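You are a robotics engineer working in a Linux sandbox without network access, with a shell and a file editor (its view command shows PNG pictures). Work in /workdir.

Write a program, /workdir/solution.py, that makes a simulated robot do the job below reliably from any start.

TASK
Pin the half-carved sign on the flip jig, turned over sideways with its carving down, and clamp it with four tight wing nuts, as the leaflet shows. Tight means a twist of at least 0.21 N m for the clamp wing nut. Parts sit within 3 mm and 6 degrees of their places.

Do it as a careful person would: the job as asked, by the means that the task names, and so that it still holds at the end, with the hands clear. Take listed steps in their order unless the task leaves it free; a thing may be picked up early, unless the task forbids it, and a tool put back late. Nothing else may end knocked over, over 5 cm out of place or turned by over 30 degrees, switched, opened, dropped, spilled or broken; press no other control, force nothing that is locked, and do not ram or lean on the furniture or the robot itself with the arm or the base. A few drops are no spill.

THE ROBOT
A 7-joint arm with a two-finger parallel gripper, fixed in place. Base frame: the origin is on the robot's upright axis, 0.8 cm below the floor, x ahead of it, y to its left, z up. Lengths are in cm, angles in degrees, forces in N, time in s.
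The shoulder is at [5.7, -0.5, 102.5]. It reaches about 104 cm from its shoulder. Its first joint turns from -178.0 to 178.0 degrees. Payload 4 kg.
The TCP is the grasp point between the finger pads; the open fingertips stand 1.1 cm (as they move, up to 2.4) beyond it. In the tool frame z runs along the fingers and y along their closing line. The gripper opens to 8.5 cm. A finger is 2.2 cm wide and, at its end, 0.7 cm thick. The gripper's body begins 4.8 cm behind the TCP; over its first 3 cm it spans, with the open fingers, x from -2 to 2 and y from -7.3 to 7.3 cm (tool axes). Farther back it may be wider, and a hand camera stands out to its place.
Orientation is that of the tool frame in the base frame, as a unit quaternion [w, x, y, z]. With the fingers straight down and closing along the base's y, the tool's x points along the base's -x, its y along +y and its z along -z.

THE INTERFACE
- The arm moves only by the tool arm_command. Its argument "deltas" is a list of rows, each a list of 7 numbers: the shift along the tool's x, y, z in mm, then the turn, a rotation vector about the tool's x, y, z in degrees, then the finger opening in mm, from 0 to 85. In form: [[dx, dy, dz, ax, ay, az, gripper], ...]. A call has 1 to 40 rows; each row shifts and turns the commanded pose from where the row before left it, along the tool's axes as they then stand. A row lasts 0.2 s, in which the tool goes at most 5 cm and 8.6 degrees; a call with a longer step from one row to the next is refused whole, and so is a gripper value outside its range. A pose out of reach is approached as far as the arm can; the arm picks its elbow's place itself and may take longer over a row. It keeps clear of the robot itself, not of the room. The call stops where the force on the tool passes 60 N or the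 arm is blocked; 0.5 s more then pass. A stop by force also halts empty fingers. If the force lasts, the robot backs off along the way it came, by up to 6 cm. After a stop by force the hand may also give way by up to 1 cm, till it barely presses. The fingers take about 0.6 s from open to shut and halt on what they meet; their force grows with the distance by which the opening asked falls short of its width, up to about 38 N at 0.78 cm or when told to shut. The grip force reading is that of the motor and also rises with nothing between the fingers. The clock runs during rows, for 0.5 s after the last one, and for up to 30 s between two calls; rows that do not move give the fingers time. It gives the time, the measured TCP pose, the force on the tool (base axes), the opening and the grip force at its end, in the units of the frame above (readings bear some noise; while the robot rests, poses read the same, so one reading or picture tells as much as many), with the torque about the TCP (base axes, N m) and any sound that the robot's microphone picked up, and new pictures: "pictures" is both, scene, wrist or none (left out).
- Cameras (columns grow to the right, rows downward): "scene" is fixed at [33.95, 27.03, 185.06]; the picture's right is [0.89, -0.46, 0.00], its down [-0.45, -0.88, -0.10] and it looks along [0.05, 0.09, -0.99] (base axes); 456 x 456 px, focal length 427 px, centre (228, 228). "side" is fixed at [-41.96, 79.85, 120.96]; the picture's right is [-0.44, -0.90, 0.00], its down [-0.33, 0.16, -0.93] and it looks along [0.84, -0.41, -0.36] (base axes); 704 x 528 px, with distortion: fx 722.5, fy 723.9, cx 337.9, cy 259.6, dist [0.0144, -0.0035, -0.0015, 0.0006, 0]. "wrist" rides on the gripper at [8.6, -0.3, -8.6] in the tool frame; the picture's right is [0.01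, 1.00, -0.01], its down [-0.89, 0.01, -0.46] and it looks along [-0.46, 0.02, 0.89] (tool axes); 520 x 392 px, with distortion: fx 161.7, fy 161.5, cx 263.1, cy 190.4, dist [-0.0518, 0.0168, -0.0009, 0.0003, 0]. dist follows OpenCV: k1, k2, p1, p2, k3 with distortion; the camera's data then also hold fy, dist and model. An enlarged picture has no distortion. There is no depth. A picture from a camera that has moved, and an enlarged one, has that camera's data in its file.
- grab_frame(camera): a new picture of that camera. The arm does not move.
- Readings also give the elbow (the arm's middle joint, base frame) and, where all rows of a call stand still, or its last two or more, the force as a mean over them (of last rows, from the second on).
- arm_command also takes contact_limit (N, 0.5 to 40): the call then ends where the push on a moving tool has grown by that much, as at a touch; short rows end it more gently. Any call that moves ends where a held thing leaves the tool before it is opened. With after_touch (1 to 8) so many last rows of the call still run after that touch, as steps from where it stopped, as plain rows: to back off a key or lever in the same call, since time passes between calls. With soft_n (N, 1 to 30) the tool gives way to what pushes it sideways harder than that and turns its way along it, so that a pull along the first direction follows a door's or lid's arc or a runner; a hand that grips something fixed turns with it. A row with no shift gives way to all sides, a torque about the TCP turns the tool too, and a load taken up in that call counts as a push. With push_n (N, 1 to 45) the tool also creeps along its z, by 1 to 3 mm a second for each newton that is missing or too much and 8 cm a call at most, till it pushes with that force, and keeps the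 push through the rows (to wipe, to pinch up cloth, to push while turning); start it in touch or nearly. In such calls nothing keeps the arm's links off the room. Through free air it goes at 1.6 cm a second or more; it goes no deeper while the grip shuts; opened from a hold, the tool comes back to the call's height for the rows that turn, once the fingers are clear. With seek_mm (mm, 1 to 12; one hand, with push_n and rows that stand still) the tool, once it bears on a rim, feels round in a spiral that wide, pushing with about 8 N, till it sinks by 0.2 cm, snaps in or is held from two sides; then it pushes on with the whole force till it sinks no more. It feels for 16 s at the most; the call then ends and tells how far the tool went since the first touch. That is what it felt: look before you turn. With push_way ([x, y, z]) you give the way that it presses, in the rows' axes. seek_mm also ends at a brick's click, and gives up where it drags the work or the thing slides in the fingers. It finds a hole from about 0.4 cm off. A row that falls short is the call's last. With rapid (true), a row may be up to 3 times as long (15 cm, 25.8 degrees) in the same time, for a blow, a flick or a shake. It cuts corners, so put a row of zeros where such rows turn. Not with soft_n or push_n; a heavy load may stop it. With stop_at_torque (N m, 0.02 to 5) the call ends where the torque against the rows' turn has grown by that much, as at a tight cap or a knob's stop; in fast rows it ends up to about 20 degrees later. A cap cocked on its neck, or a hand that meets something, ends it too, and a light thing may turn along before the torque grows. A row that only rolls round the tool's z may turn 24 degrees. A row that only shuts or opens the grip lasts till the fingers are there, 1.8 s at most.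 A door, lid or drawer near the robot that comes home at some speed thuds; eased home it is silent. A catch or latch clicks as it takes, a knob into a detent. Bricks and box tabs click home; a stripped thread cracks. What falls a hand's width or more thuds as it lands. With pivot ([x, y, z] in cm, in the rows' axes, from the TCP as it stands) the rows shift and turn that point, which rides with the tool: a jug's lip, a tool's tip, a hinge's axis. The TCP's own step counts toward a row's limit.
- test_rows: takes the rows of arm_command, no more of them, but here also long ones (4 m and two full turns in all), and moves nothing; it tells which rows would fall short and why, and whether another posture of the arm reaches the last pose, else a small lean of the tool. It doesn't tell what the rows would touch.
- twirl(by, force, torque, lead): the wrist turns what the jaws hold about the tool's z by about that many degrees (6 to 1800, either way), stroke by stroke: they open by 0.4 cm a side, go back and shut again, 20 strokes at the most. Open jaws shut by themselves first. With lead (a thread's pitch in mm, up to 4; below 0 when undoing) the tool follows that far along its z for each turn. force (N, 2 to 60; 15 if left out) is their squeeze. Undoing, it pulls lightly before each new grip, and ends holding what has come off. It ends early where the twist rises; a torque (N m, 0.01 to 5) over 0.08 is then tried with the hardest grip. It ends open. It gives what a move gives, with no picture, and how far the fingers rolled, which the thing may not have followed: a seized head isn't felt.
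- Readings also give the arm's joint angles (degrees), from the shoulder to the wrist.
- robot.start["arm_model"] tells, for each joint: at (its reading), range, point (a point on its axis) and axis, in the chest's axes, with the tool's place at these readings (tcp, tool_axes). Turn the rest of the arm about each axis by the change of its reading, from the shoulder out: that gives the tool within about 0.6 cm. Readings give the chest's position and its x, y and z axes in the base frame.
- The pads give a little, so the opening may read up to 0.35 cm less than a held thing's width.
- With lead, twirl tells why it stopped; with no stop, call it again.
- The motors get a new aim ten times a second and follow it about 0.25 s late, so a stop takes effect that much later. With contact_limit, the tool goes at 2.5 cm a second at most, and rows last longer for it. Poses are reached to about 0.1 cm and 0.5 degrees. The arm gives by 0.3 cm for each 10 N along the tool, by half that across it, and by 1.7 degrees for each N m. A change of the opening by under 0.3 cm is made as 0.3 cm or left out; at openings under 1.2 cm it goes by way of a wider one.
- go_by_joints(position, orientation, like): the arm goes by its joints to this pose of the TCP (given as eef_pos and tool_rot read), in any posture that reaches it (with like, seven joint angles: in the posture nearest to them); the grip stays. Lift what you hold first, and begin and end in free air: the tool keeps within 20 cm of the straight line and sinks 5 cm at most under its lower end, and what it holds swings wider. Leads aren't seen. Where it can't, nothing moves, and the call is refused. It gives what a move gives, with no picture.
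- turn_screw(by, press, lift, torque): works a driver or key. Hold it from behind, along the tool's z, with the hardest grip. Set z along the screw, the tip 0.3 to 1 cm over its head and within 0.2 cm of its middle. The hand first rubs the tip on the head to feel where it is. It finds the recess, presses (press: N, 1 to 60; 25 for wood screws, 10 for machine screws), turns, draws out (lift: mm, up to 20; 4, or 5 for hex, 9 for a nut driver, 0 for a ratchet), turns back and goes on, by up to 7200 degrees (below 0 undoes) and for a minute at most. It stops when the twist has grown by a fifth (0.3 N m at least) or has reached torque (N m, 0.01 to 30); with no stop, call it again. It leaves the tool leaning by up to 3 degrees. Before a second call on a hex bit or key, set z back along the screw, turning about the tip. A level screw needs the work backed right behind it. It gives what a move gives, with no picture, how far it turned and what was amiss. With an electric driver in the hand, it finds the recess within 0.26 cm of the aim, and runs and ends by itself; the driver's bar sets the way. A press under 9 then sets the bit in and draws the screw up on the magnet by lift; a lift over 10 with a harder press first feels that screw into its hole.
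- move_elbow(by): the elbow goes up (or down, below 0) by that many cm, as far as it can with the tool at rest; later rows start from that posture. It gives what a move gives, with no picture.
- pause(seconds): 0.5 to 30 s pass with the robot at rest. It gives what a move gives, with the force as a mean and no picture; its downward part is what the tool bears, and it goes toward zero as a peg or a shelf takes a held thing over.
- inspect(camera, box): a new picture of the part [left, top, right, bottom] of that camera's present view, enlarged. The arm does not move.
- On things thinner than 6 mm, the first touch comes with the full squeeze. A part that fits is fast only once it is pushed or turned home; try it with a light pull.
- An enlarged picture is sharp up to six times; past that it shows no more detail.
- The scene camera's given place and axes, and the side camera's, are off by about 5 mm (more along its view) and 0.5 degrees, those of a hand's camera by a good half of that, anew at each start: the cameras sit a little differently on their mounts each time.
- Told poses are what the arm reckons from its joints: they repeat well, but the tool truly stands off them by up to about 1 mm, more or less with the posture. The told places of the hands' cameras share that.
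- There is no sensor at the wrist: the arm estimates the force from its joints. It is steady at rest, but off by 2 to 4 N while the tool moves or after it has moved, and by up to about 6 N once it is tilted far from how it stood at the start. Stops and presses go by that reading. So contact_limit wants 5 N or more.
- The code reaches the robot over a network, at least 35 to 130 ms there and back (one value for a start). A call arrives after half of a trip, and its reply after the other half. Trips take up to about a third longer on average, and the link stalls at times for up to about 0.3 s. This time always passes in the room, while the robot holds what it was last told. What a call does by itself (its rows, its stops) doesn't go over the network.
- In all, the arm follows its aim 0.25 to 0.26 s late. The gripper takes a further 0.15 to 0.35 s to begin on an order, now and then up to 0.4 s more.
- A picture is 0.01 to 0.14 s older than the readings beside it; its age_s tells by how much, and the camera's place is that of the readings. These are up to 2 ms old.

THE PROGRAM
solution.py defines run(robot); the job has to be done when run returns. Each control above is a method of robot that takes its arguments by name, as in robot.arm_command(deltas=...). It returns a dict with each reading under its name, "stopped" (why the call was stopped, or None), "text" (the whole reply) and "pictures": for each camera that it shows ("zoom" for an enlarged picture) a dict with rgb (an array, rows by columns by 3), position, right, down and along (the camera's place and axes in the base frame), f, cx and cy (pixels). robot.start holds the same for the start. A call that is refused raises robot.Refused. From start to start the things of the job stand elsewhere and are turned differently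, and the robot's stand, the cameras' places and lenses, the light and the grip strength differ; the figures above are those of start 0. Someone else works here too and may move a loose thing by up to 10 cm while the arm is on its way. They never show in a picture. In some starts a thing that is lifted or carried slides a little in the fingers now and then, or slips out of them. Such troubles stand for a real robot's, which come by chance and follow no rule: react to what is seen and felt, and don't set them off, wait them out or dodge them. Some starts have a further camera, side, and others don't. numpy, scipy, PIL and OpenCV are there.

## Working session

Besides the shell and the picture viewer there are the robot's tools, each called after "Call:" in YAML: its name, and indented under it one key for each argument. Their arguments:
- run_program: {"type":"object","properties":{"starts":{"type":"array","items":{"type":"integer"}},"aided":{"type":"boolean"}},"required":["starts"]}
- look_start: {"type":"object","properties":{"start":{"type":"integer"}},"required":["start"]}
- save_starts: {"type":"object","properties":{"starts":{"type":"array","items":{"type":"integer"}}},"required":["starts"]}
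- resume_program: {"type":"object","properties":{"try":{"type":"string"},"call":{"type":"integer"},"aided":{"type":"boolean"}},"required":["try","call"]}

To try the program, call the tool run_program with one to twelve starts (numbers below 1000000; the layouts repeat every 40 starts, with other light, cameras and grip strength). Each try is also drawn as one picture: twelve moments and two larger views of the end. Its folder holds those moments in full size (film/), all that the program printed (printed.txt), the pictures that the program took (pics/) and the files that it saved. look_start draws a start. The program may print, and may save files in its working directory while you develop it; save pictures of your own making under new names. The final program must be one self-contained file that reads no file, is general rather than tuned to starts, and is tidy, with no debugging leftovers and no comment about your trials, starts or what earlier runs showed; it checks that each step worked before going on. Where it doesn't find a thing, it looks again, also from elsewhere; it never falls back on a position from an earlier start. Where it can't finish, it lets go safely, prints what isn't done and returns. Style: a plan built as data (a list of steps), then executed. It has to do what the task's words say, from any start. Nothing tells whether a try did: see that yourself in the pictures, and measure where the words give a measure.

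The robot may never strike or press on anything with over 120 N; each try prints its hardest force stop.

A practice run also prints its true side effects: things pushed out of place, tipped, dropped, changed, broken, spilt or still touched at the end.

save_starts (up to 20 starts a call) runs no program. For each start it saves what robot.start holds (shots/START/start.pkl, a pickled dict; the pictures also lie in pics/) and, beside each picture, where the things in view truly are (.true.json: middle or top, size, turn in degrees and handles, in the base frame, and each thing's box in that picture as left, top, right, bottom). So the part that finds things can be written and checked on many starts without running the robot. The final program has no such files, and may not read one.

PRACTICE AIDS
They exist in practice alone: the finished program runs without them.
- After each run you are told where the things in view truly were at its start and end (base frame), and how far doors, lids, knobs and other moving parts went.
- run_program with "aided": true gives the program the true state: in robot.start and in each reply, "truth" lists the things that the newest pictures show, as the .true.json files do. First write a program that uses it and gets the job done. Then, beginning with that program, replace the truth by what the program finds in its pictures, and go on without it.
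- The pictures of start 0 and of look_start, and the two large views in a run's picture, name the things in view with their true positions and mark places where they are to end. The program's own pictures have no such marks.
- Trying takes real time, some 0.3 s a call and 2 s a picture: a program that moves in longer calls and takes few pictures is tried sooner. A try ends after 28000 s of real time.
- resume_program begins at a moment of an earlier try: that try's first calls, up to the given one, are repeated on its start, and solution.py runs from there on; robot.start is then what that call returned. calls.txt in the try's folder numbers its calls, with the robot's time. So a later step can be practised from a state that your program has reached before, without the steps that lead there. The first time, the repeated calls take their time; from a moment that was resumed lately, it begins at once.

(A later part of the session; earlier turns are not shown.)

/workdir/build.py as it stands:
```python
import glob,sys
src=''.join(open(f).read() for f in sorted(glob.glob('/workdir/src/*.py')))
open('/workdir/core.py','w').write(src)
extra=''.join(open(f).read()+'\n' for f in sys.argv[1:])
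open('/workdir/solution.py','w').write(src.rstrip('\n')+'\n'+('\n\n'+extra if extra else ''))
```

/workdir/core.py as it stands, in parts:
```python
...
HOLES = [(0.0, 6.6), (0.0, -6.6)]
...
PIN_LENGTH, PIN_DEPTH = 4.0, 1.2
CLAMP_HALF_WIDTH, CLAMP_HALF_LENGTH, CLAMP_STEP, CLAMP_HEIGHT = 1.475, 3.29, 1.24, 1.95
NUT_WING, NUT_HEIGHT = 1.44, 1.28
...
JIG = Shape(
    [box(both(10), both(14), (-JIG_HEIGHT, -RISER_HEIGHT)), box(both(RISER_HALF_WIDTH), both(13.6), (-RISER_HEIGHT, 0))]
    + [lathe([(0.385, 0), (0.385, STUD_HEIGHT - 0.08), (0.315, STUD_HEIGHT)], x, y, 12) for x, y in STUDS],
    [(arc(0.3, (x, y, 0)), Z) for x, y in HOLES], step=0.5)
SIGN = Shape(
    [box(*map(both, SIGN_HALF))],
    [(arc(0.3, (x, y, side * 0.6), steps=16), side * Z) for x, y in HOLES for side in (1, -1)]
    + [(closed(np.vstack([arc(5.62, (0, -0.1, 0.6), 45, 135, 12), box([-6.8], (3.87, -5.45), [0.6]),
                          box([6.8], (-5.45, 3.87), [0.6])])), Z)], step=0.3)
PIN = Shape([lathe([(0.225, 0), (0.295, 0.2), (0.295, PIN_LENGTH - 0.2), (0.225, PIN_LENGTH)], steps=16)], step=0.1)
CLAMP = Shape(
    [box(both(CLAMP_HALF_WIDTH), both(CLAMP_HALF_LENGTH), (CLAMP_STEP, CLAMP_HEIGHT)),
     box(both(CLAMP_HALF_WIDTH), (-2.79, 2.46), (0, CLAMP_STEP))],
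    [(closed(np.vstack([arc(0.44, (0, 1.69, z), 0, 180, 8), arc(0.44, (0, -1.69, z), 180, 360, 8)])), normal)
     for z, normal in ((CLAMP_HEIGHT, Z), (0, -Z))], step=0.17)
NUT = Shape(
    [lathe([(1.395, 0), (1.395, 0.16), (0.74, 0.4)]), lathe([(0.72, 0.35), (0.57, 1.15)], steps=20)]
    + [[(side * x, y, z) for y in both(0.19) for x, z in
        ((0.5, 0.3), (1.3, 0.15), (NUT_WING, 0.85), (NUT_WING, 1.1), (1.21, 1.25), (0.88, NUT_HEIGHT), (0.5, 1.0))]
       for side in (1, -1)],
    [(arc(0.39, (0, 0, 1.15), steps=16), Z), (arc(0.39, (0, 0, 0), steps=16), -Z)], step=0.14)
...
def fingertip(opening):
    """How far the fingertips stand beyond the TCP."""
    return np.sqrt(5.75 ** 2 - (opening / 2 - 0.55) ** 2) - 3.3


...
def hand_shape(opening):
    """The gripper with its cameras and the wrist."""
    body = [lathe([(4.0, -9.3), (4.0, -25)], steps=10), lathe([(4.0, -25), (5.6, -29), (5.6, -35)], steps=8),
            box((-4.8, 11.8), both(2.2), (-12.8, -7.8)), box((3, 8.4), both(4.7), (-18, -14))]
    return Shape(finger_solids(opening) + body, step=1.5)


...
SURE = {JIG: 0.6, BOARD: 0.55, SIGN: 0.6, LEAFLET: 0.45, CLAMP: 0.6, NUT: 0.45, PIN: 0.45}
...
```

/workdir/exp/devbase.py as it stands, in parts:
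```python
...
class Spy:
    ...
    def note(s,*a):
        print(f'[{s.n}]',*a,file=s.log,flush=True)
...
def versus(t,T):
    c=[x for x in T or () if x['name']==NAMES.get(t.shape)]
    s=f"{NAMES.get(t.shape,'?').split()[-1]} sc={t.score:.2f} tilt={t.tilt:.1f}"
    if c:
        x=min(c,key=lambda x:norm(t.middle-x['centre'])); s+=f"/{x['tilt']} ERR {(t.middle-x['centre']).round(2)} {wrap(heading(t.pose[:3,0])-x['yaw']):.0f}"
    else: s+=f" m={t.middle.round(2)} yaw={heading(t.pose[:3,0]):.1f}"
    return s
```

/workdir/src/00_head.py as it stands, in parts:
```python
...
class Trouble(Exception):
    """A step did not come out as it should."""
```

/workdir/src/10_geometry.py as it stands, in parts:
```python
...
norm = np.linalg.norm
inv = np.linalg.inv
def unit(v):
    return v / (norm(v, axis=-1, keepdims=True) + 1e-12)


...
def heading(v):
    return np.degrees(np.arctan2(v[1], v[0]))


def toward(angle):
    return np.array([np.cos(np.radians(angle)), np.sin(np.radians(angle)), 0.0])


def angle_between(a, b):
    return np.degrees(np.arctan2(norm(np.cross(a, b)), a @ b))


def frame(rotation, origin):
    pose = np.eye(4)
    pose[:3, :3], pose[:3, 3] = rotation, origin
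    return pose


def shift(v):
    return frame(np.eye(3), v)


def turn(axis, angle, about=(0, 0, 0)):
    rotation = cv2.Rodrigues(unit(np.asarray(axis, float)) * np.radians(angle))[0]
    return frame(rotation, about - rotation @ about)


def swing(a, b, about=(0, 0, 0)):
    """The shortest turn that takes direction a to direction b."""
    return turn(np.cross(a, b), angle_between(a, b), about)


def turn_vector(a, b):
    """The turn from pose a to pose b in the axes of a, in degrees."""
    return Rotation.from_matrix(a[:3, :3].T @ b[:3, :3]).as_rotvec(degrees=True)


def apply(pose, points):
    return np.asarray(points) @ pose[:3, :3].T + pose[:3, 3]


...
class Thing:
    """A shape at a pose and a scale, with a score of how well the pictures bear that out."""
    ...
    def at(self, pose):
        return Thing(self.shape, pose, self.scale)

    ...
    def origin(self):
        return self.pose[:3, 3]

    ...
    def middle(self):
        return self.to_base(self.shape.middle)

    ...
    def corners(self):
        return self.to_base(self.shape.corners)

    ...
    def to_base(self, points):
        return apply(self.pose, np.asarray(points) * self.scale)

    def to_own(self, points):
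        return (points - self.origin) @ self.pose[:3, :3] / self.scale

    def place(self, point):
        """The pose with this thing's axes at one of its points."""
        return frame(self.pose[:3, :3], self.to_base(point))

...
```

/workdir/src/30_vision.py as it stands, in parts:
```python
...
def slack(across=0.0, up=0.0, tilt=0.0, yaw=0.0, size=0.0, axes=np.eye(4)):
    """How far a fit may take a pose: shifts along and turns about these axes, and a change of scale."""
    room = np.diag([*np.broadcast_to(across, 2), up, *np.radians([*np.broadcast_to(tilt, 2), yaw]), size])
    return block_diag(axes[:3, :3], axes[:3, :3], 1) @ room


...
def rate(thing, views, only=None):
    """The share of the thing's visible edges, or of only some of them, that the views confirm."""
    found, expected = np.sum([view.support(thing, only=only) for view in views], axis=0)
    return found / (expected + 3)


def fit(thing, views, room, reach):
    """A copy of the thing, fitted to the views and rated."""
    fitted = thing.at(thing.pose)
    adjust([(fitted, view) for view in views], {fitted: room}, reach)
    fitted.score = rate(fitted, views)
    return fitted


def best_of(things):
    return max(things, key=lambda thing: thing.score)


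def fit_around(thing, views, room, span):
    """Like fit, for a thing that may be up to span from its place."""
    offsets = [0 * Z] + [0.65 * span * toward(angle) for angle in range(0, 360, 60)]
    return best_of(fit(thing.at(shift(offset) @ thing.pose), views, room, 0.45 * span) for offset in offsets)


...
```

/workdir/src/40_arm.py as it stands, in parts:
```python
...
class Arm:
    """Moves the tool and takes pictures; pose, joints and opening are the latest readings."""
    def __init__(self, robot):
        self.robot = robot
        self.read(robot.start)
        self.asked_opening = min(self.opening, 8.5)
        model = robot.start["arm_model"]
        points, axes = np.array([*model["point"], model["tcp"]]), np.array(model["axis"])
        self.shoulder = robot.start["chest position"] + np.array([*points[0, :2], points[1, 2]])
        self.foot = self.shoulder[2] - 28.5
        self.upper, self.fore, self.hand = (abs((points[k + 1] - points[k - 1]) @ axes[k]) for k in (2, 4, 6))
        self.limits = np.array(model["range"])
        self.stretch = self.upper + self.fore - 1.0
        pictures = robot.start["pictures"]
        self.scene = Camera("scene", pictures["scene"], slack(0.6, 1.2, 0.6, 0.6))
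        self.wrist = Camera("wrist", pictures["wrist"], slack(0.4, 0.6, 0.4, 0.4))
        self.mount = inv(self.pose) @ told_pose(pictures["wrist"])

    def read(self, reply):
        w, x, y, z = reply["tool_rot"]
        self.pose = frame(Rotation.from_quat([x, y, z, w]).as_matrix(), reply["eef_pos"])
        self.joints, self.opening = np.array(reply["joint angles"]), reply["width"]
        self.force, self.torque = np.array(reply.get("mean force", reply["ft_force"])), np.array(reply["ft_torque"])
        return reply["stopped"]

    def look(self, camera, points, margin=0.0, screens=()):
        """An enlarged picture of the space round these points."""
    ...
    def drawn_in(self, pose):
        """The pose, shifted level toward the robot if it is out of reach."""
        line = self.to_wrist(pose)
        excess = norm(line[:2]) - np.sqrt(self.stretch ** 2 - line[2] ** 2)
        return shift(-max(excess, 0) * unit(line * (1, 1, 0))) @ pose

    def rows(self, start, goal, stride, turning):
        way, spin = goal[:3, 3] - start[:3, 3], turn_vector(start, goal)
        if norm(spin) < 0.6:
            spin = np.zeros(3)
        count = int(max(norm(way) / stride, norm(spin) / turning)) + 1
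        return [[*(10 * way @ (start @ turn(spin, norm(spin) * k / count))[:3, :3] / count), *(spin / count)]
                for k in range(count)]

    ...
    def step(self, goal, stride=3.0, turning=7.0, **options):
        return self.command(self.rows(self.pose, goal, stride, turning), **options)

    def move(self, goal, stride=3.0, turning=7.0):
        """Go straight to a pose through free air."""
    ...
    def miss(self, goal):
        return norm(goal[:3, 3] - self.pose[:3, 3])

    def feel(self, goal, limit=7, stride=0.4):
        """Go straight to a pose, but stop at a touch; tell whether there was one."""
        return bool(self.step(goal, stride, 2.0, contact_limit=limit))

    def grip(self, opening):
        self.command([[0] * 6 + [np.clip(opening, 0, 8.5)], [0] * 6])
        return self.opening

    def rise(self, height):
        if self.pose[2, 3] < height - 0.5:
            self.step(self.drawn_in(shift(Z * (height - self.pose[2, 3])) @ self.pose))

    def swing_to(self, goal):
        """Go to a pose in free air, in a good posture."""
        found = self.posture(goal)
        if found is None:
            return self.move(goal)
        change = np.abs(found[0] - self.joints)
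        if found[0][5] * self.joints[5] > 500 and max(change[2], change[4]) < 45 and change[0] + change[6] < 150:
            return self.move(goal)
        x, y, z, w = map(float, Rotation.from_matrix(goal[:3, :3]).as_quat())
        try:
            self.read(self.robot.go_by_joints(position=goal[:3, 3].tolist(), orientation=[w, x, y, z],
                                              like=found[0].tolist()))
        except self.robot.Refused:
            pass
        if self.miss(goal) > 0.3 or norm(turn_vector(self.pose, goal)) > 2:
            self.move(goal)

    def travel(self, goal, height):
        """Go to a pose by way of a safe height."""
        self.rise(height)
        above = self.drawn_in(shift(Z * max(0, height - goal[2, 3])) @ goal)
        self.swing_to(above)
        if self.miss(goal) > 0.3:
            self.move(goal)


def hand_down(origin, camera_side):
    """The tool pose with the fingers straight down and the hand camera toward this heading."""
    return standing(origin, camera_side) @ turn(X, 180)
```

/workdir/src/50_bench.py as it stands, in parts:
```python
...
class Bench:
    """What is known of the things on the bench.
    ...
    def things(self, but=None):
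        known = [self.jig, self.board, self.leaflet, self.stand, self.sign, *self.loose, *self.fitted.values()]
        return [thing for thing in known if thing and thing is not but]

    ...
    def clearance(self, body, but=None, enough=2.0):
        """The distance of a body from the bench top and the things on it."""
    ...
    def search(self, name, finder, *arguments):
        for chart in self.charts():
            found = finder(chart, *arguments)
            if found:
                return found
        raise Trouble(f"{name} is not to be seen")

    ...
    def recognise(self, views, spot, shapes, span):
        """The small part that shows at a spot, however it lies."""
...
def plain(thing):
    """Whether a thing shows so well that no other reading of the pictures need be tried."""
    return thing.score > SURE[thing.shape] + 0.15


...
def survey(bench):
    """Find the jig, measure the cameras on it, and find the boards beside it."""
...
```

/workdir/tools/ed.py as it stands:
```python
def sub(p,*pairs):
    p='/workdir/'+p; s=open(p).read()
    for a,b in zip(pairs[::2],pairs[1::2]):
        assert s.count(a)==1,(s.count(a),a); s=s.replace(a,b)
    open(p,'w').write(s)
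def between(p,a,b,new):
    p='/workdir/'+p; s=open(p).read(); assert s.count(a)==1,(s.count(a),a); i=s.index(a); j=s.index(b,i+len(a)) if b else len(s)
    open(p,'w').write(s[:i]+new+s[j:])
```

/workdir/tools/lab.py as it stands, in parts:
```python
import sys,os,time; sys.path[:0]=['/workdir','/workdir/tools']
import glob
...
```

```bash
cd /workdir && python3 - <<'EOF'
import sys; sys.path.insert(0,'/workdir/tools')
from ed import *
A='src/40_arm.py'
between(A,'    def swing_to(','def hand_down','''    def swing_to(self, goal):
        """Go to a pose in free air, in a good posture."""
        found = self.posture(goal)
        if found is None:
            return self.move(goal)
        change = found[0] - self.joints
        if found[0][5] * self.joints[5] > 300 and abs(change[2]) < 70 and abs(change[4]) < 90:
            if norm(turn_vector(self.pose, goal)) > 140 or abs(change[6]) > 120:
                rolled = self.pose @ turn(Z, -change[6] / 2)
                self.step(frame(rolled[:3, :3], self.drawn_in(between(self.pose, goal, 0.3))[:3, 3]))
            return self.move(goal)
        x, y, z, w = map(float, Rotation.from_matrix(goal[:3, :3]).as_quat())
        above = self.drawn_in(shift(5 * Z) @ goal)
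        self.rise(self.pose[2, 3] + 5)
        try:
            self.read(self.robot.go_by_joints(position=above[:3, 3].tolist(), orientation=[w, x, y, z],
                                              like=found[0].tolist()))
        except self.robot.Refused:
            self.move(above)
        self.move(goal)

    def travel(self, goal, height):
        """Go to a pose by way of a safe height."""
        self.rise(height)
        self.swing_to(self.raised(goal, height))
        if self.miss(goal) > 0.3:
            self.move(goal)


''')
sub(A,'''            self.step(self.drawn_in(shift(Z * (height - self.pose[2, 3])) @ self.pose))
''','''            self.step(self.raised(self.pose, height))
''','''    def rows(self''','''    def raised(self, pose, height):
        return self.drawn_in(shift(Z * max(0, height - pose[2, 3])) @ pose)

    def rows(self''',"self.upper + self.fore - 1.0","self.upper + self.fore - 0.6")
sub('src/10_geometry.py','def apply(','''def between(a, b, share):
    """The pose that lies this share of the way from pose a to pose b."""
    spin = turn_vector(a, b)
    return shift(share * (b[:3, 3] - a[:3, 3])) @ a @ turn(spin, share * norm(spin))


def apply(''')
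EOF
cat > src/60_parts.py <<'EOF'
# ---------------------------------------------------------------- handling small parts

Hold = namedtuple("Hold", "closing point depth spare width penalty")
Hold.__doc__ = """A way to hold a part: the closing line, the point between the pads, how far the fingertips
pass that point, how much of that depth can be spared, the width, and how much worse than the best it is."""

GRIP_WIDTHS = {PIN: (0.3, 0.9), CLAMP: (1.6, 7.0), NUT: (0.8, 3.2), SIGN: (0.6, 1.5)}


def cheapest(options, price):
    """The best of the options, which are (known cost, item) pairs, as such a pair.
    price(item) gives an item's further cost and its final form, or None if it won't do."""
    best = np.inf, None
    for cost, item in sorted(options, key=lambda option: option[0]):
        if cost >= best[0]:
            break
        priced = price(item)
        if priced and cost + priced[0] < best[0]:
            best = cost + priced[0], priced[1]
    return best


def hand_at(pose, opening):
    return Thing(hand_shape(round(opening, 1)), pose)


def effort(bench, pose, opening, need, wish, but=None):
    """How awkward and cramped a pose is for the arm; None if it has less clearance than it needs."""
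    posture = bench.arm.posture(pose)
    if posture is None:
        return None
    room = bench.clearance(hand_at(pose, opening), but, wish)
    return posture[1] + 3 * (wish - room) / wish if room >= need else None


def go(bench, goal):
    """Go to a pose over the things on the bench, and round the leaflet."""
    arm, height = bench.arm, bench.safe_height

    def free(a, b):
        steps = int(max(norm(b[:3, 3] - a[:3, 3]) / 2, norm(turn_vector(a, b)) / 15)) + 2
        return all(bench.clearance(hand_at(between(a, b, k / steps), arm.opening)) > 1 for k in range(1, steps))

    if not bench.held and arm.miss(goal) < 12 and arm.can_slide_to(goal) and free(arm.pose, goal):
        return arm.move(goal)
    arm.rise(height)
    above = arm.raised(goal, height)
    if not free(arm.pose, above):
        for pose in (arm.pose, above):
            line = (pose[:3, 3] - arm.shoulder) * (1, 1, 0)
            arm.swing_to(shift(-max(norm(line) - 55, 0) * unit(line) + 3 * Z) @ pose)
    arm.travel(goal, height)


def view_from(bench, point, sides, margin, out=0.0, but=None):
    """A close picture of a point by the hand camera, from about one of these sides."""
    arm = bench.arm

    def price(option):
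        side, up = option
        pose = arm.leaned(hand_down(point + up * Z + out * toward(side), side), point, 0.5)
        cost = effort(bench, pose, arm.asked_opening, 1.0, 1.5)
        return cost is not None and (cost + norm(turn_vector(arm.pose, pose)) / 180, pose)

    _, pose = cheapest([(abs(off) / 15 + up / 4, (side + off, up))
                        for side, off, up in product(sides, (0, 25, -25, 50, -50, 90, -90), (7.5, 11, 15))], price)
    if pose is None:
        raise Trouble("there is no room for a close look")
    go(bench, pose)
    return arm.look(arm.wrist, point, margin, bench.things(but))


def toe_known(clamp, views):
    """The clamp with its long toe where the views show it; None if they don't tell."""
    points, tangents = CLAMP.points, CLAMP.tangents
    steps = (points[:, 2] < CLAMP_STEP - 0.02) & (np.abs(tangents[:, 1]) < 0.5)
    ways = [fit(clamp.at(clamp.pose @ turn(Z, yaw)), views, slack(0.1, 0.1, 1, 1), 0.08) for yaw in (0, 180)]
    first, second = (rate(way, views, steps) for way in ways)
    return ways[int(second > first)] if abs(first - second) > 0.1 else None


def examine(bench, part):
    """Measure a loose part in close pictures from two sides."""
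    bench.arm.grip(max(bench.arm.asked_opening, 7.0 if part.shape is CLAMP else 4.0))
    lengthwise = heading(part.pose[:3, 1])
    views = [view_from(bench, part.middle, (side, side + 180), part.radius + 1, out, part)
             for side, out in ((lengthwise + 90, 4), (lengthwise, 0))]
    found = fit_around(part, views, slack(0.5, 0.5, 4, 6), 0.6)
    if not plain(found) and part.shape is not PIN:
        found = best_of(filter(None, [found, bench.recognise(views[::-1], part.middle, [part.shape], 2)]))
    if min(rate(found, [view]) for view in views) < SURE[part.shape] - 0.12 or found.score < SURE[part.shape]:
        raise Trouble("a part is not where it was seen")
    if part.shape is CLAMP:
        found = toe_known(found, views) or toe_known(found, [
            view_from(bench, found.middle, [heading(found.middle - views[0].eye)], part.radius, 6, part), *views])
        if not found:
            raise Trouble("the pictures don't show which toe of a clamp is the long one")
    bench.loose[bench.loose.index(part)] = found
    return found


def holds(part):
    """The ways in which a loose part can be held."""
    x, y, z = part.pose[:3, :3].T
    size, hinge = part.scale, unit(np.cross(z, Z))
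    level_lines = [toward(angle) for angle in range(0, 180, 15)]
    if part.shape is PIN and part.tilt < 30:
        return [Hold(line, part.to_base(2.9 * Z), 1.35 * size, 0.8, 0.6 * size, 0) for line in level_lines]
    if part.shape is PIN:
        return [Hold(hinge, part.to_base(2.9 * Z), 0.6, 1.0, 0.6 * size, 0)]
    if part.shape is CLAMP:
        return [Hold(x, part.to_base(1.2 * Z), 0.85, 0.8, 2 * CLAMP_HALF_WIDTH * size, 0),
                Hold(y, part.to_base(1.6 * Z), 1.0, 0.8, 2 * CLAMP_HALF_LENGTH * size, 4),
                Hold(z, part.to_base(1.0 * Z), 0.8, 1.0, CLAMP_HEIGHT * size, 8)]
    if part.tilt < 12:
        return [Hold(x, part.to_base(0.95 * Z), 0.7, 0.3, 2 * NUT_WING * size, 0),
                Hold(y, part.to_base(0.95 * Z), 0.45, 0.1, 1.3 * size, 4)]
    return [Hold(line, part.to_base(0.45 * Z), 0.8, 0.7, 2 * NUT_WING * size, 12 * abs(line @ z))
            for line in (hinge, *level_lines)]


def plan_grasp(bench, part):
    """The cost of the best grasp of a loose part, and its tool pose and opening."""
    def pose_for(hold, side, lean):
        across = side * hold.closing
        along = apply(turn(across, lean), unit(across * across[2] - Z))
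        return frame(np.column_stack([np.cross(across, along), across, along]),
                     hold.point + (hold.depth - fingertip(hold.width)) * along)

    def price(option):
        hold, pose, gap = option
        opening = min(hold.width + gap, 8.5)
        if bench.arm.posture(pose) is None:
            return None
        for lift in np.linspace(0, hold.spare, 5):
            lifted = shift(lift * Z) @ pose
            if bench.clearance(hand_at(lifted, hold.width), part, 0.2) < 0.12:
                continue
            cost = effort(bench, lifted, opening, 0.12, 0.3, part)
            if cost is not None and all(bench.clearance(hand_at(lifted @ shift(-back * Z), opening)) > 0.1
                                        for back in (0.7, 1.5, 3)):
                return cost + lift / hold.spare, (lifted, opening)
        return None

    options = []
    for hold, side, lean, gap in product(holds(part), (1, -1), range(-60, 61, 5), (1.3, 0.7)):
        if abs(hold.closing[2]) < 0.75:
            pose = pose_for(hold, side, lean)
            askew = angle_between(pose[:3, 2], -part.pose[:3, 2])
            options.append((hold.penalty + askew / 10 + min(askew, 5) / 3 + 1.3 - gap, (hold, pose, gap)))
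    return cheapest(options, price)


def check_grip(bench, shape):
    least, most = GRIP_WIDTHS[shape]
    if not least < bench.arm.opening / bench.scale < most:
        bench.held = None
        raise Trouble("the hand doesn't hold the part")


def pick(bench, part):
    """Take up a loose part."""
    arm = bench.arm
    part = examine(bench, part)
    _, grasp = plan_grasp(bench, part)
    if grasp is None:
        raise Trouble("there is no room to grasp a part")
    pose, opening = grasp
    arm.grip(opening)
    go(bench, pose @ shift(-3.5 * Z))
    if rate(fit(part, [view := arm.look(arm.wrist, part.corners, 0.5, bench.things(part))], slack(0.1, 0.05), 0.15),
            [view]) < 0.3:
        raise Trouble("a part is no longer where it was measured")
    for back in (0.8, 0):
        if arm.feel(pose @ shift(-back * Z)) and arm.miss(pose) > 0.3:
            raise Trouble("the fingers met something on their way to a part")
    arm.grip(0)
    check_grip(bench, part.shape)
    held = part.at(inv(arm.pose) @ part.pose)
    bench.held = held.at(shift(-held.middle[1] * Y) @ held.pose)
    bench.loose.remove(part)
    arm.step(arm.raised(arm.pose, arm.pose[2, 3] + 2.5), stride=0.6)
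    check_grip(bench, part.shape)


def lay_down(bench):
    """Set the held part down on a free place of the clamp board, as nearly upright as it can be."""
    arm, held, board = bench.arm, bench.held, bench.board
    others = [part.middle for part in bench.loose] + [bench.jig.origin]
    options = []
    for x, y in product(range(-6, 7, 3), range(-9, 10, 3)):
        spot = board.to_base((x, y, 0))
        cost = (max(0, 8 - min(norm(spot - other) for other in others)) + max(0, norm(spot - arm.shoulder) - 70)
                + max(abs(x), abs(y) - 3) / 4)
        options.append((cost, spot))
    spots = sorted(options, key=lambda option: option[0])[:8]

    def price(option):
        spot, attitude = option
        part = held.at(attitude @ held.pose)
        pose = shift([*(spot - part.middle)[:2], spot[2] - part.corners[:, 2].min()]) @ attitude
        drop = max(0, spot[2] + 0.1 - hand_at(pose, arm.opening).corners[:, 2].min())
        pose = shift(drop * Z) @ pose
        cost = effort(bench, shift(0.4 * Z) @ pose, arm.opening + 1.2, 0.4, 0.5) if drop < 0.6 else None
        if cost is None or bench.clearance(held.at(shift(0.8 * Z) @ pose @ held.pose)) < 0.7:
            return None
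        return cost + 3 * drop, pose

    attitudes = [(abs(lean), hand_down(np.zeros(3), side) @ turn(Y, lean))
                 for side, lean in product(range(0, 360, 20), range(-65, 66, 5))]
    wanted = 90 if held.shape is PIN else 0
    _, pose = cheapest([(cost + abs(held.at(attitude @ held.pose).tilt - wanted) / 5 + lean / 30, (spot, attitude))
                        for (cost, spot), (lean, attitude) in product(spots, attitudes)], price)
    if pose is None:
        raise Trouble("there is no room to lay a part down")
    go(bench, shift(2 * Z) @ pose)
    check_grip(bench, held.shape)
    arm.feel(shift(-0.05 * Z) @ pose, stride=0.25)
    bench.loose.append(held.at(arm.pose @ held.pose))
    let_go(bench)


def let_go(bench, gap=1.2):
    arm = bench.arm
    arm.grip(arm.opening + gap)
    bench.held = None
    arm.step(arm.drawn_in(arm.pose @ shift(-3.5 * Z)), stride=1.0)


def fetch(bench, shape, seats):
    """Take up a part so that it can be brought to one of these poses, regrasping it if need be.
    Give the tool pose that brings it there."""
    arm = bench.arm

    def price(seat):
        pose = seat @ inv(bench.held.pose)
        leaned = arm.leaned(pose, seat[:3, 3])
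        lean = angle_between(pose[:3, 2], leaned[:3, 2])
        cost = effort(bench, leaned, arm.opening + 1.2, 0.1, 0.2) if lean < 6.5 else None
        return cost is not None and (cost + lean, leaned)

    for _ in range(5):
        parts = [part for part in bench.loose if part.shape is shape] or bench.search("a part", bench.find_loose, shape)
        costs = [plan_grasp(bench, part)[0] for part in parts]
        if min(costs) == np.inf:
            parts = [other for other in bench.loose if any(norm(other.middle - part.middle) < 7 for part in parts)]
            costs = [plan_grasp(bench, part)[0] for part in parts]
        pick(bench, parts[np.argmin(costs)])
        if bench.held.shape is shape and 180 - bench.held.tilt < {PIN: 60, CLAMP: 30, NUT: 3.5}[shape]:
            _, pose = cheapest([(0, seat) for seat in seats], price)
            if pose is not None:
                return pose
        lay_down(bench)
    raise Trouble("a part could not be got into a good grip")


def look_at_held(bench, room=None):
    """Measure how the held part lies in the fingers."""
    arm, held = bench.arm, bench.held
    check_grip(bench, held.shape)
    part = held.at(arm.pose @ held.pose)
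    view = arm.look(arm.wrist, part.corners, 0.6)
    found = fit(part, [view], slack(0.03, 0.03, 0.5, 1) if room is None else room, 0.15)
    if found.score < SURE[held.shape]:
        free = slack((0.4, 0.05), 0.4, (2, 10), 3, axes=arm.pose)
        slid = [arm.pose @ shift((x, 0, z)) @ turn(Y, angle, held.middle) @ held.pose
                for x, z, angle in product((0, -0.4, 0.4), (0, -0.3, 0.4), (0, -15, 15))]
        found = best_of([found] + [fit(held.at(pose), [view], free, 0.25) for pose in slid])
        if found.score < SURE[held.shape] - 0.15:
            raise Trouble("the part doesn't lie in the fingers as it should")
    bench.held = found.at(inv(arm.pose) @ found.pose)
    bench.held.score = found.score


def look_at_jig(bench, point):
    """The jig as the hand camera shows it round a point."""
    arm = bench.arm
    held = [bench.held.at(arm.pose @ bench.held.pose)] if bench.held else []
    view = arm.look(arm.wrist, point + 2 * arm.pose[:3, 0], 7, bench.things(bench.jig) + held)
    jig = fit_around(bench.jig, [view], slack(0.2, 0.06, 0.03, 0.1), 0.3)
    if jig.score < SURE[JIG] - 0.15:
        raise Trouble("the jig is not where it was")
    return jig


def line_up(bench, mouth, yaw=None, heights=(1.0, 0.5, 0.25)):
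    """Bring the held part by sight to just over a point of the jig. Give the tool pose with the part there."""
    arm = bench.arm
    look_at_held(bench)
    jig = look_at_jig(bench, bench.jig.to_base(mouth))
    part = arm.pose @ bench.held.pose
    attitude = swing(part[:3, 2], Z) @ part if yaw is None else jig.pose @ turn(Z, yaw)
    pose = frame(attitude[:3, :3], jig.to_base(mouth)) @ inv(bench.held.pose)
    pose = arm.leaned(pose, jig.to_base(mouth))
    for height in heights:
        arm.step(shift(height * Z) @ pose, stride=0.5, turning=3)
        pose = shift(jig.to_base(mouth) - apply(arm.pose, bench.held.origin)) @ arm.pose
    return pose


EOF
python3 - <<'EOF'
import sys; sys.path.insert(0,'/workdir/tools')
from ed import *
A='src/40_arm.py'
between(A,'    def swing_to(','        x, y, z, w = map','''    def can_slide_to(self, goal, most_roll=120):
        """Whether a straight move gets to a pose in its good posture."""
        found = self.posture(goal)
        if found is None:
            return False
        change = np.abs(found[0] - self.joints)
        return found[0][5] * self.joints[5] > 300 and change[2] < 70 and change[4] < 90 and change[6] < most_roll

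    def swing_to(self, goal):
        """Go to a pose in free air, in a good posture."""
        found = self.posture(goal)
        if found is None or self.can_slide_to(goal, 90):
            return self.move(goal)
        if self.can_slide_to(goal, 360):
            self.step(self.pose @ turn(Z, (self.joints[6] - found[0][6]) / 2), turning=8.5)
            return self.move(goal)
''')
EOF
cat > exp/t_pin.py <<'EOF'
def run(robot):
    r=Spy(robot); a=Arm(r); b=Bench(a)
    survey(b)
    for hole in HOLES:
        mouth=(*hole,0)
        pose=fetch(b,PIN,[b.jig.place(mouth)@turn(Z,y) for y in range(0,360,15)])
        r.note('# held',b.held.origin,b.held.tilt)
        go(b,shift(2*Z)@pose)
        pose=line_up(b,mouth)
        r.note('# held',b.held.origin,b.held.tilt,b.held.score,'miss',pose[:3,3]-a.pose[:3,3])
        free=b.held.origin[2]-fingertip(a.opening)
        t=a.feel(shift(-(free-.2)*Z)@pose,6,.12)
        r.note('# touched',t,'depth',pose[2,3]-a.pose[2,3],'of',free,a.force)
        let_go(b)
        pin=Thing(PIN,b.jig.place((*hole,-1.5)),b.scale)
        v=a.look(a.wrist,pin.corners,1,b.things())
        pin=best_of(fit(pin.at(shift(z*Z)@pin.pose),[v],slack(.03,.5,1),.25) for z in (-1,-.5,0,.5))
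        r.note('# pin',b.jig.to_own(pin.origin),versus(pin,r.truth))
        b.fitted[hole]=pin
        a.grip(0); top=pin.to_base(PIN_LENGTH*Z)
        p=frame(a.pose[:3,:3],top+Z*fingertip(0)); a.move(shift(Z*.8)@p); t=a.feel(shift(-Z)@p,20,.12)
        r.note('# pushed',t,a.pose[2,3]-p[2,3],a.force); a.step(shift(4*Z)@a.pose); a.grip(3)
        v=a.look(a.wrist,pin.corners,1,b.things(pin))
        pin=best_of(fit(pin.at(shift(z*Z)@pin.pose),[v],slack(.03,.5,1),.25) for z in (-1,-.5,0,.5))
        r.note('# pin',b.jig.to_own(pin.origin),versus(pin,r.truth))
EOF
python3 build.py exp/devbase.py exp/t_pin.py
```

```text
(no output)
```

Call:
run_program:
  starts: [1,7]
  aided: true

```text
start 1: the program crashed; ended at 37 s after 21 calls; force stops 0; side effects: none; picture: runs/010_start1/film.png
truly, at the start (base frame, cm): flip jig middle [38.2, 37.7, 78.8], turned -49.0 degrees; half-carved sign middle [21.7, 57.2, 80.7], turned -86.0 degrees; dowel pin middle [48.0, 16.3, 77.1], turned 22.0 degrees; dowel pin middle [53.9, 9.0, 77.1], turned 125.0 degrees; toe clamp middle [54.4, 25.6, 77.2], turned 155.0 degrees; toe clamp middle [62.6, 3.5, 75.5], turned 51.0 degrees; toe clamp middle [65.9, 31.3, 77.2], turned 142.0 degrees; toe clamp middle [64.6, 18.3, 77.2], turned 58.0 degrees; clamp wing nut middle [44.1, 17.8, 76.9], turned 55.0 degrees; clamp wing nut middle [57.5, 17.0, 76.9], turned 2.0 degrees; clamp wing nut middle [50.4, 9.4, 76.9], turned 149.0 degrees; clamp wing nut middle [72.3, 7.3, 75.1], turned 4.0 degrees; clamp board middle [59.5, 19.5, 75.3], turned -51.0 degrees; batten board middle [21.8, 59.8, 77.3], turned -40.0 degrees; leaflet middle [68.2, 52.4, 87.7], turned -47.0 degrees
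truly, at the end (base frame, cm): flip jig middle [38.2, 37.7, 78.8], turned -49.0 degrees; half-carved sign middle [21.7, 57.2, 80.7], turned -86.0 degrees; dowel pin middle [48.0, 16.3, 77.1], turned 22.0 degrees; dowel pin middle [53.9, 9.0, 77.1], turned 125.0 degrees; toe clamp middle [54.4, 25.6, 77.2], turned 155.0 degrees; toe clamp middle [62.6, 3.5, 75.5], turned 51.0 degrees; toe clamp middle [65.9, 31.3, 77.2], turned 142.0 degrees; toe clamp middle [64.6, 18.3, 77.2], turned 58.0 degrees; clamp wing nut middle [44.1, 17.8, 76.9], turned 55.0 degrees; clamp wing nut middle [57.5, 17.0, 76.9], turned 2.0 degrees; clamp wing nut middle [50.4, 9.4, 76.9], turned 149.0 degrees; clamp wing nut middle [72.3, 7.3, 75.1], turned 4.0 degrees
Traceback (most recent call last):
  File "solution.py", line 1309, in run
    survey(b)
    ~~~~~~^^^
  File "solution.py", line 959, in survey
    bench.board = bench.search("the clamp board", bench.find_wooden, BOARD, [BOARD_HEIGHT * bench.scale], [bench.jig])
                  ~~~~~~~~~~~~^^^^^^^^^^^^^^^^^^^^^^^^^^^^^^^^^^^^^^^^^^^^^^^^^^^^^^^^^^^^^^^^^^^^^^^^^^^^^^^^^^^^^^^^
  File "solution.py", line 812, in search
    for chart in self.charts():
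                 ~~~~~~~~~~~^^
  File "solution.py", line 806, in charts
    arm.travel(hand_down(place, azimuth), place[2] - 2)
    ~~~~~~~~~~^^^^^^^^^^^^^^^^^^^^^^^^^^^^^^^^^^^^^^^^^
  File "solution.py", line 725, in travel
    self.swing_to(self.raised(goal, height))
    ~~~~~~~~~~~~~^^^^^^^^^^^^^^^^^^^^^^^^^^^
  File "solution.py", line 708, in swing_to
    return self.move(goal)
           ~~~~~~~~~^^^^^^
  File "solution.py", line 679, in move
    raise Trouble("the arm fell short of a pose")
<run_path>.Trouble: the arm fell short of a pose

start 7: the program ran to its end; ended at 134 s after 116 calls; force stops 0; side effects: none; picture: runs/010_start7/film.png
truly, at the start (base frame, cm): flip jig middle [50.3, 28.3, 77.4], turned -46.0 degrees; half-carved sign middle [46.6, 56.6, 79.7], turned -55.0 degrees; dowel pin middle [57.0, 1.3, 75.8], turned 165.0 degrees; dowel pin middle [61.2, -6.0, 75.8], turned 125.0 degrees; toe clamp middle [69.3, 10.1, 75.9], turned -33.0 degrees; toe clamp middle [71.1, 1.2, 75.9], turned -109.0 degrees; toe clamp middle [84.3, 5.2, 74.3], turned 20.0 degrees; toe clamp middle [76.6, 5.0, 75.9], turned 78.0 degrees; clamp wing nut middle [58.5, -10.3, 74.0], turned -112.0 degrees; clamp wing nut middle [53.4, 4.2, 75.6], turned -127.0 degrees; clamp wing nut middle [68.7, -8.7, 74.7], turned 71.0 degrees; clamp wing nut middle [80.5, -7.8, 74.0], turned 65.0 degrees; clamp board middle [67.7, 2.6, 74.2], turned -60.0 degrees
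truly, at the end (base frame, cm): flip jig middle [50.3, 28.3, 77.4], turned -46.0 degrees; half-carved sign middle [46.6, 56.6, 79.7], turned -55.0 degrees; dowel pin middle [54.7, 32.7, 80.1], turned -166.0 degrees; dowel pin middle [45.9, 24.0, 80.1], turned 165.0 degrees; toe clamp middle [69.3, 10.1, 75.9], turned -33.0 degrees; toe clamp middle [71.1, 1.2, 75.9], turned -109.0 degrees; toe clamp middle [84.3, 5.2, 74.3], turned 20.0 degrees; toe clamp middle [76.6, 5.0, 75.9], turned 78.0 degrees; clamp wing nut middle [58.5, -10.3, 74.0], turned -112.0 degrees; clamp wing nut middle [53.4, 4.2, 75.6], turned -127.0 degrees; clamp wing nut middle [68.7, -8.7, 74.7], turned 71.0 degrees; clamp wing nut middle [80.5, -7.8, 74.0], turned 65.0 degrees; clamp board middle [67.7, 2.6, 74.2], turned -60.0 degrees; batten board middle [46.7, 55.2, 76.3], turned -82.0 degrees; leaflet middle [82.4, 44.0, 86.7], turned -63.0 degrees
```

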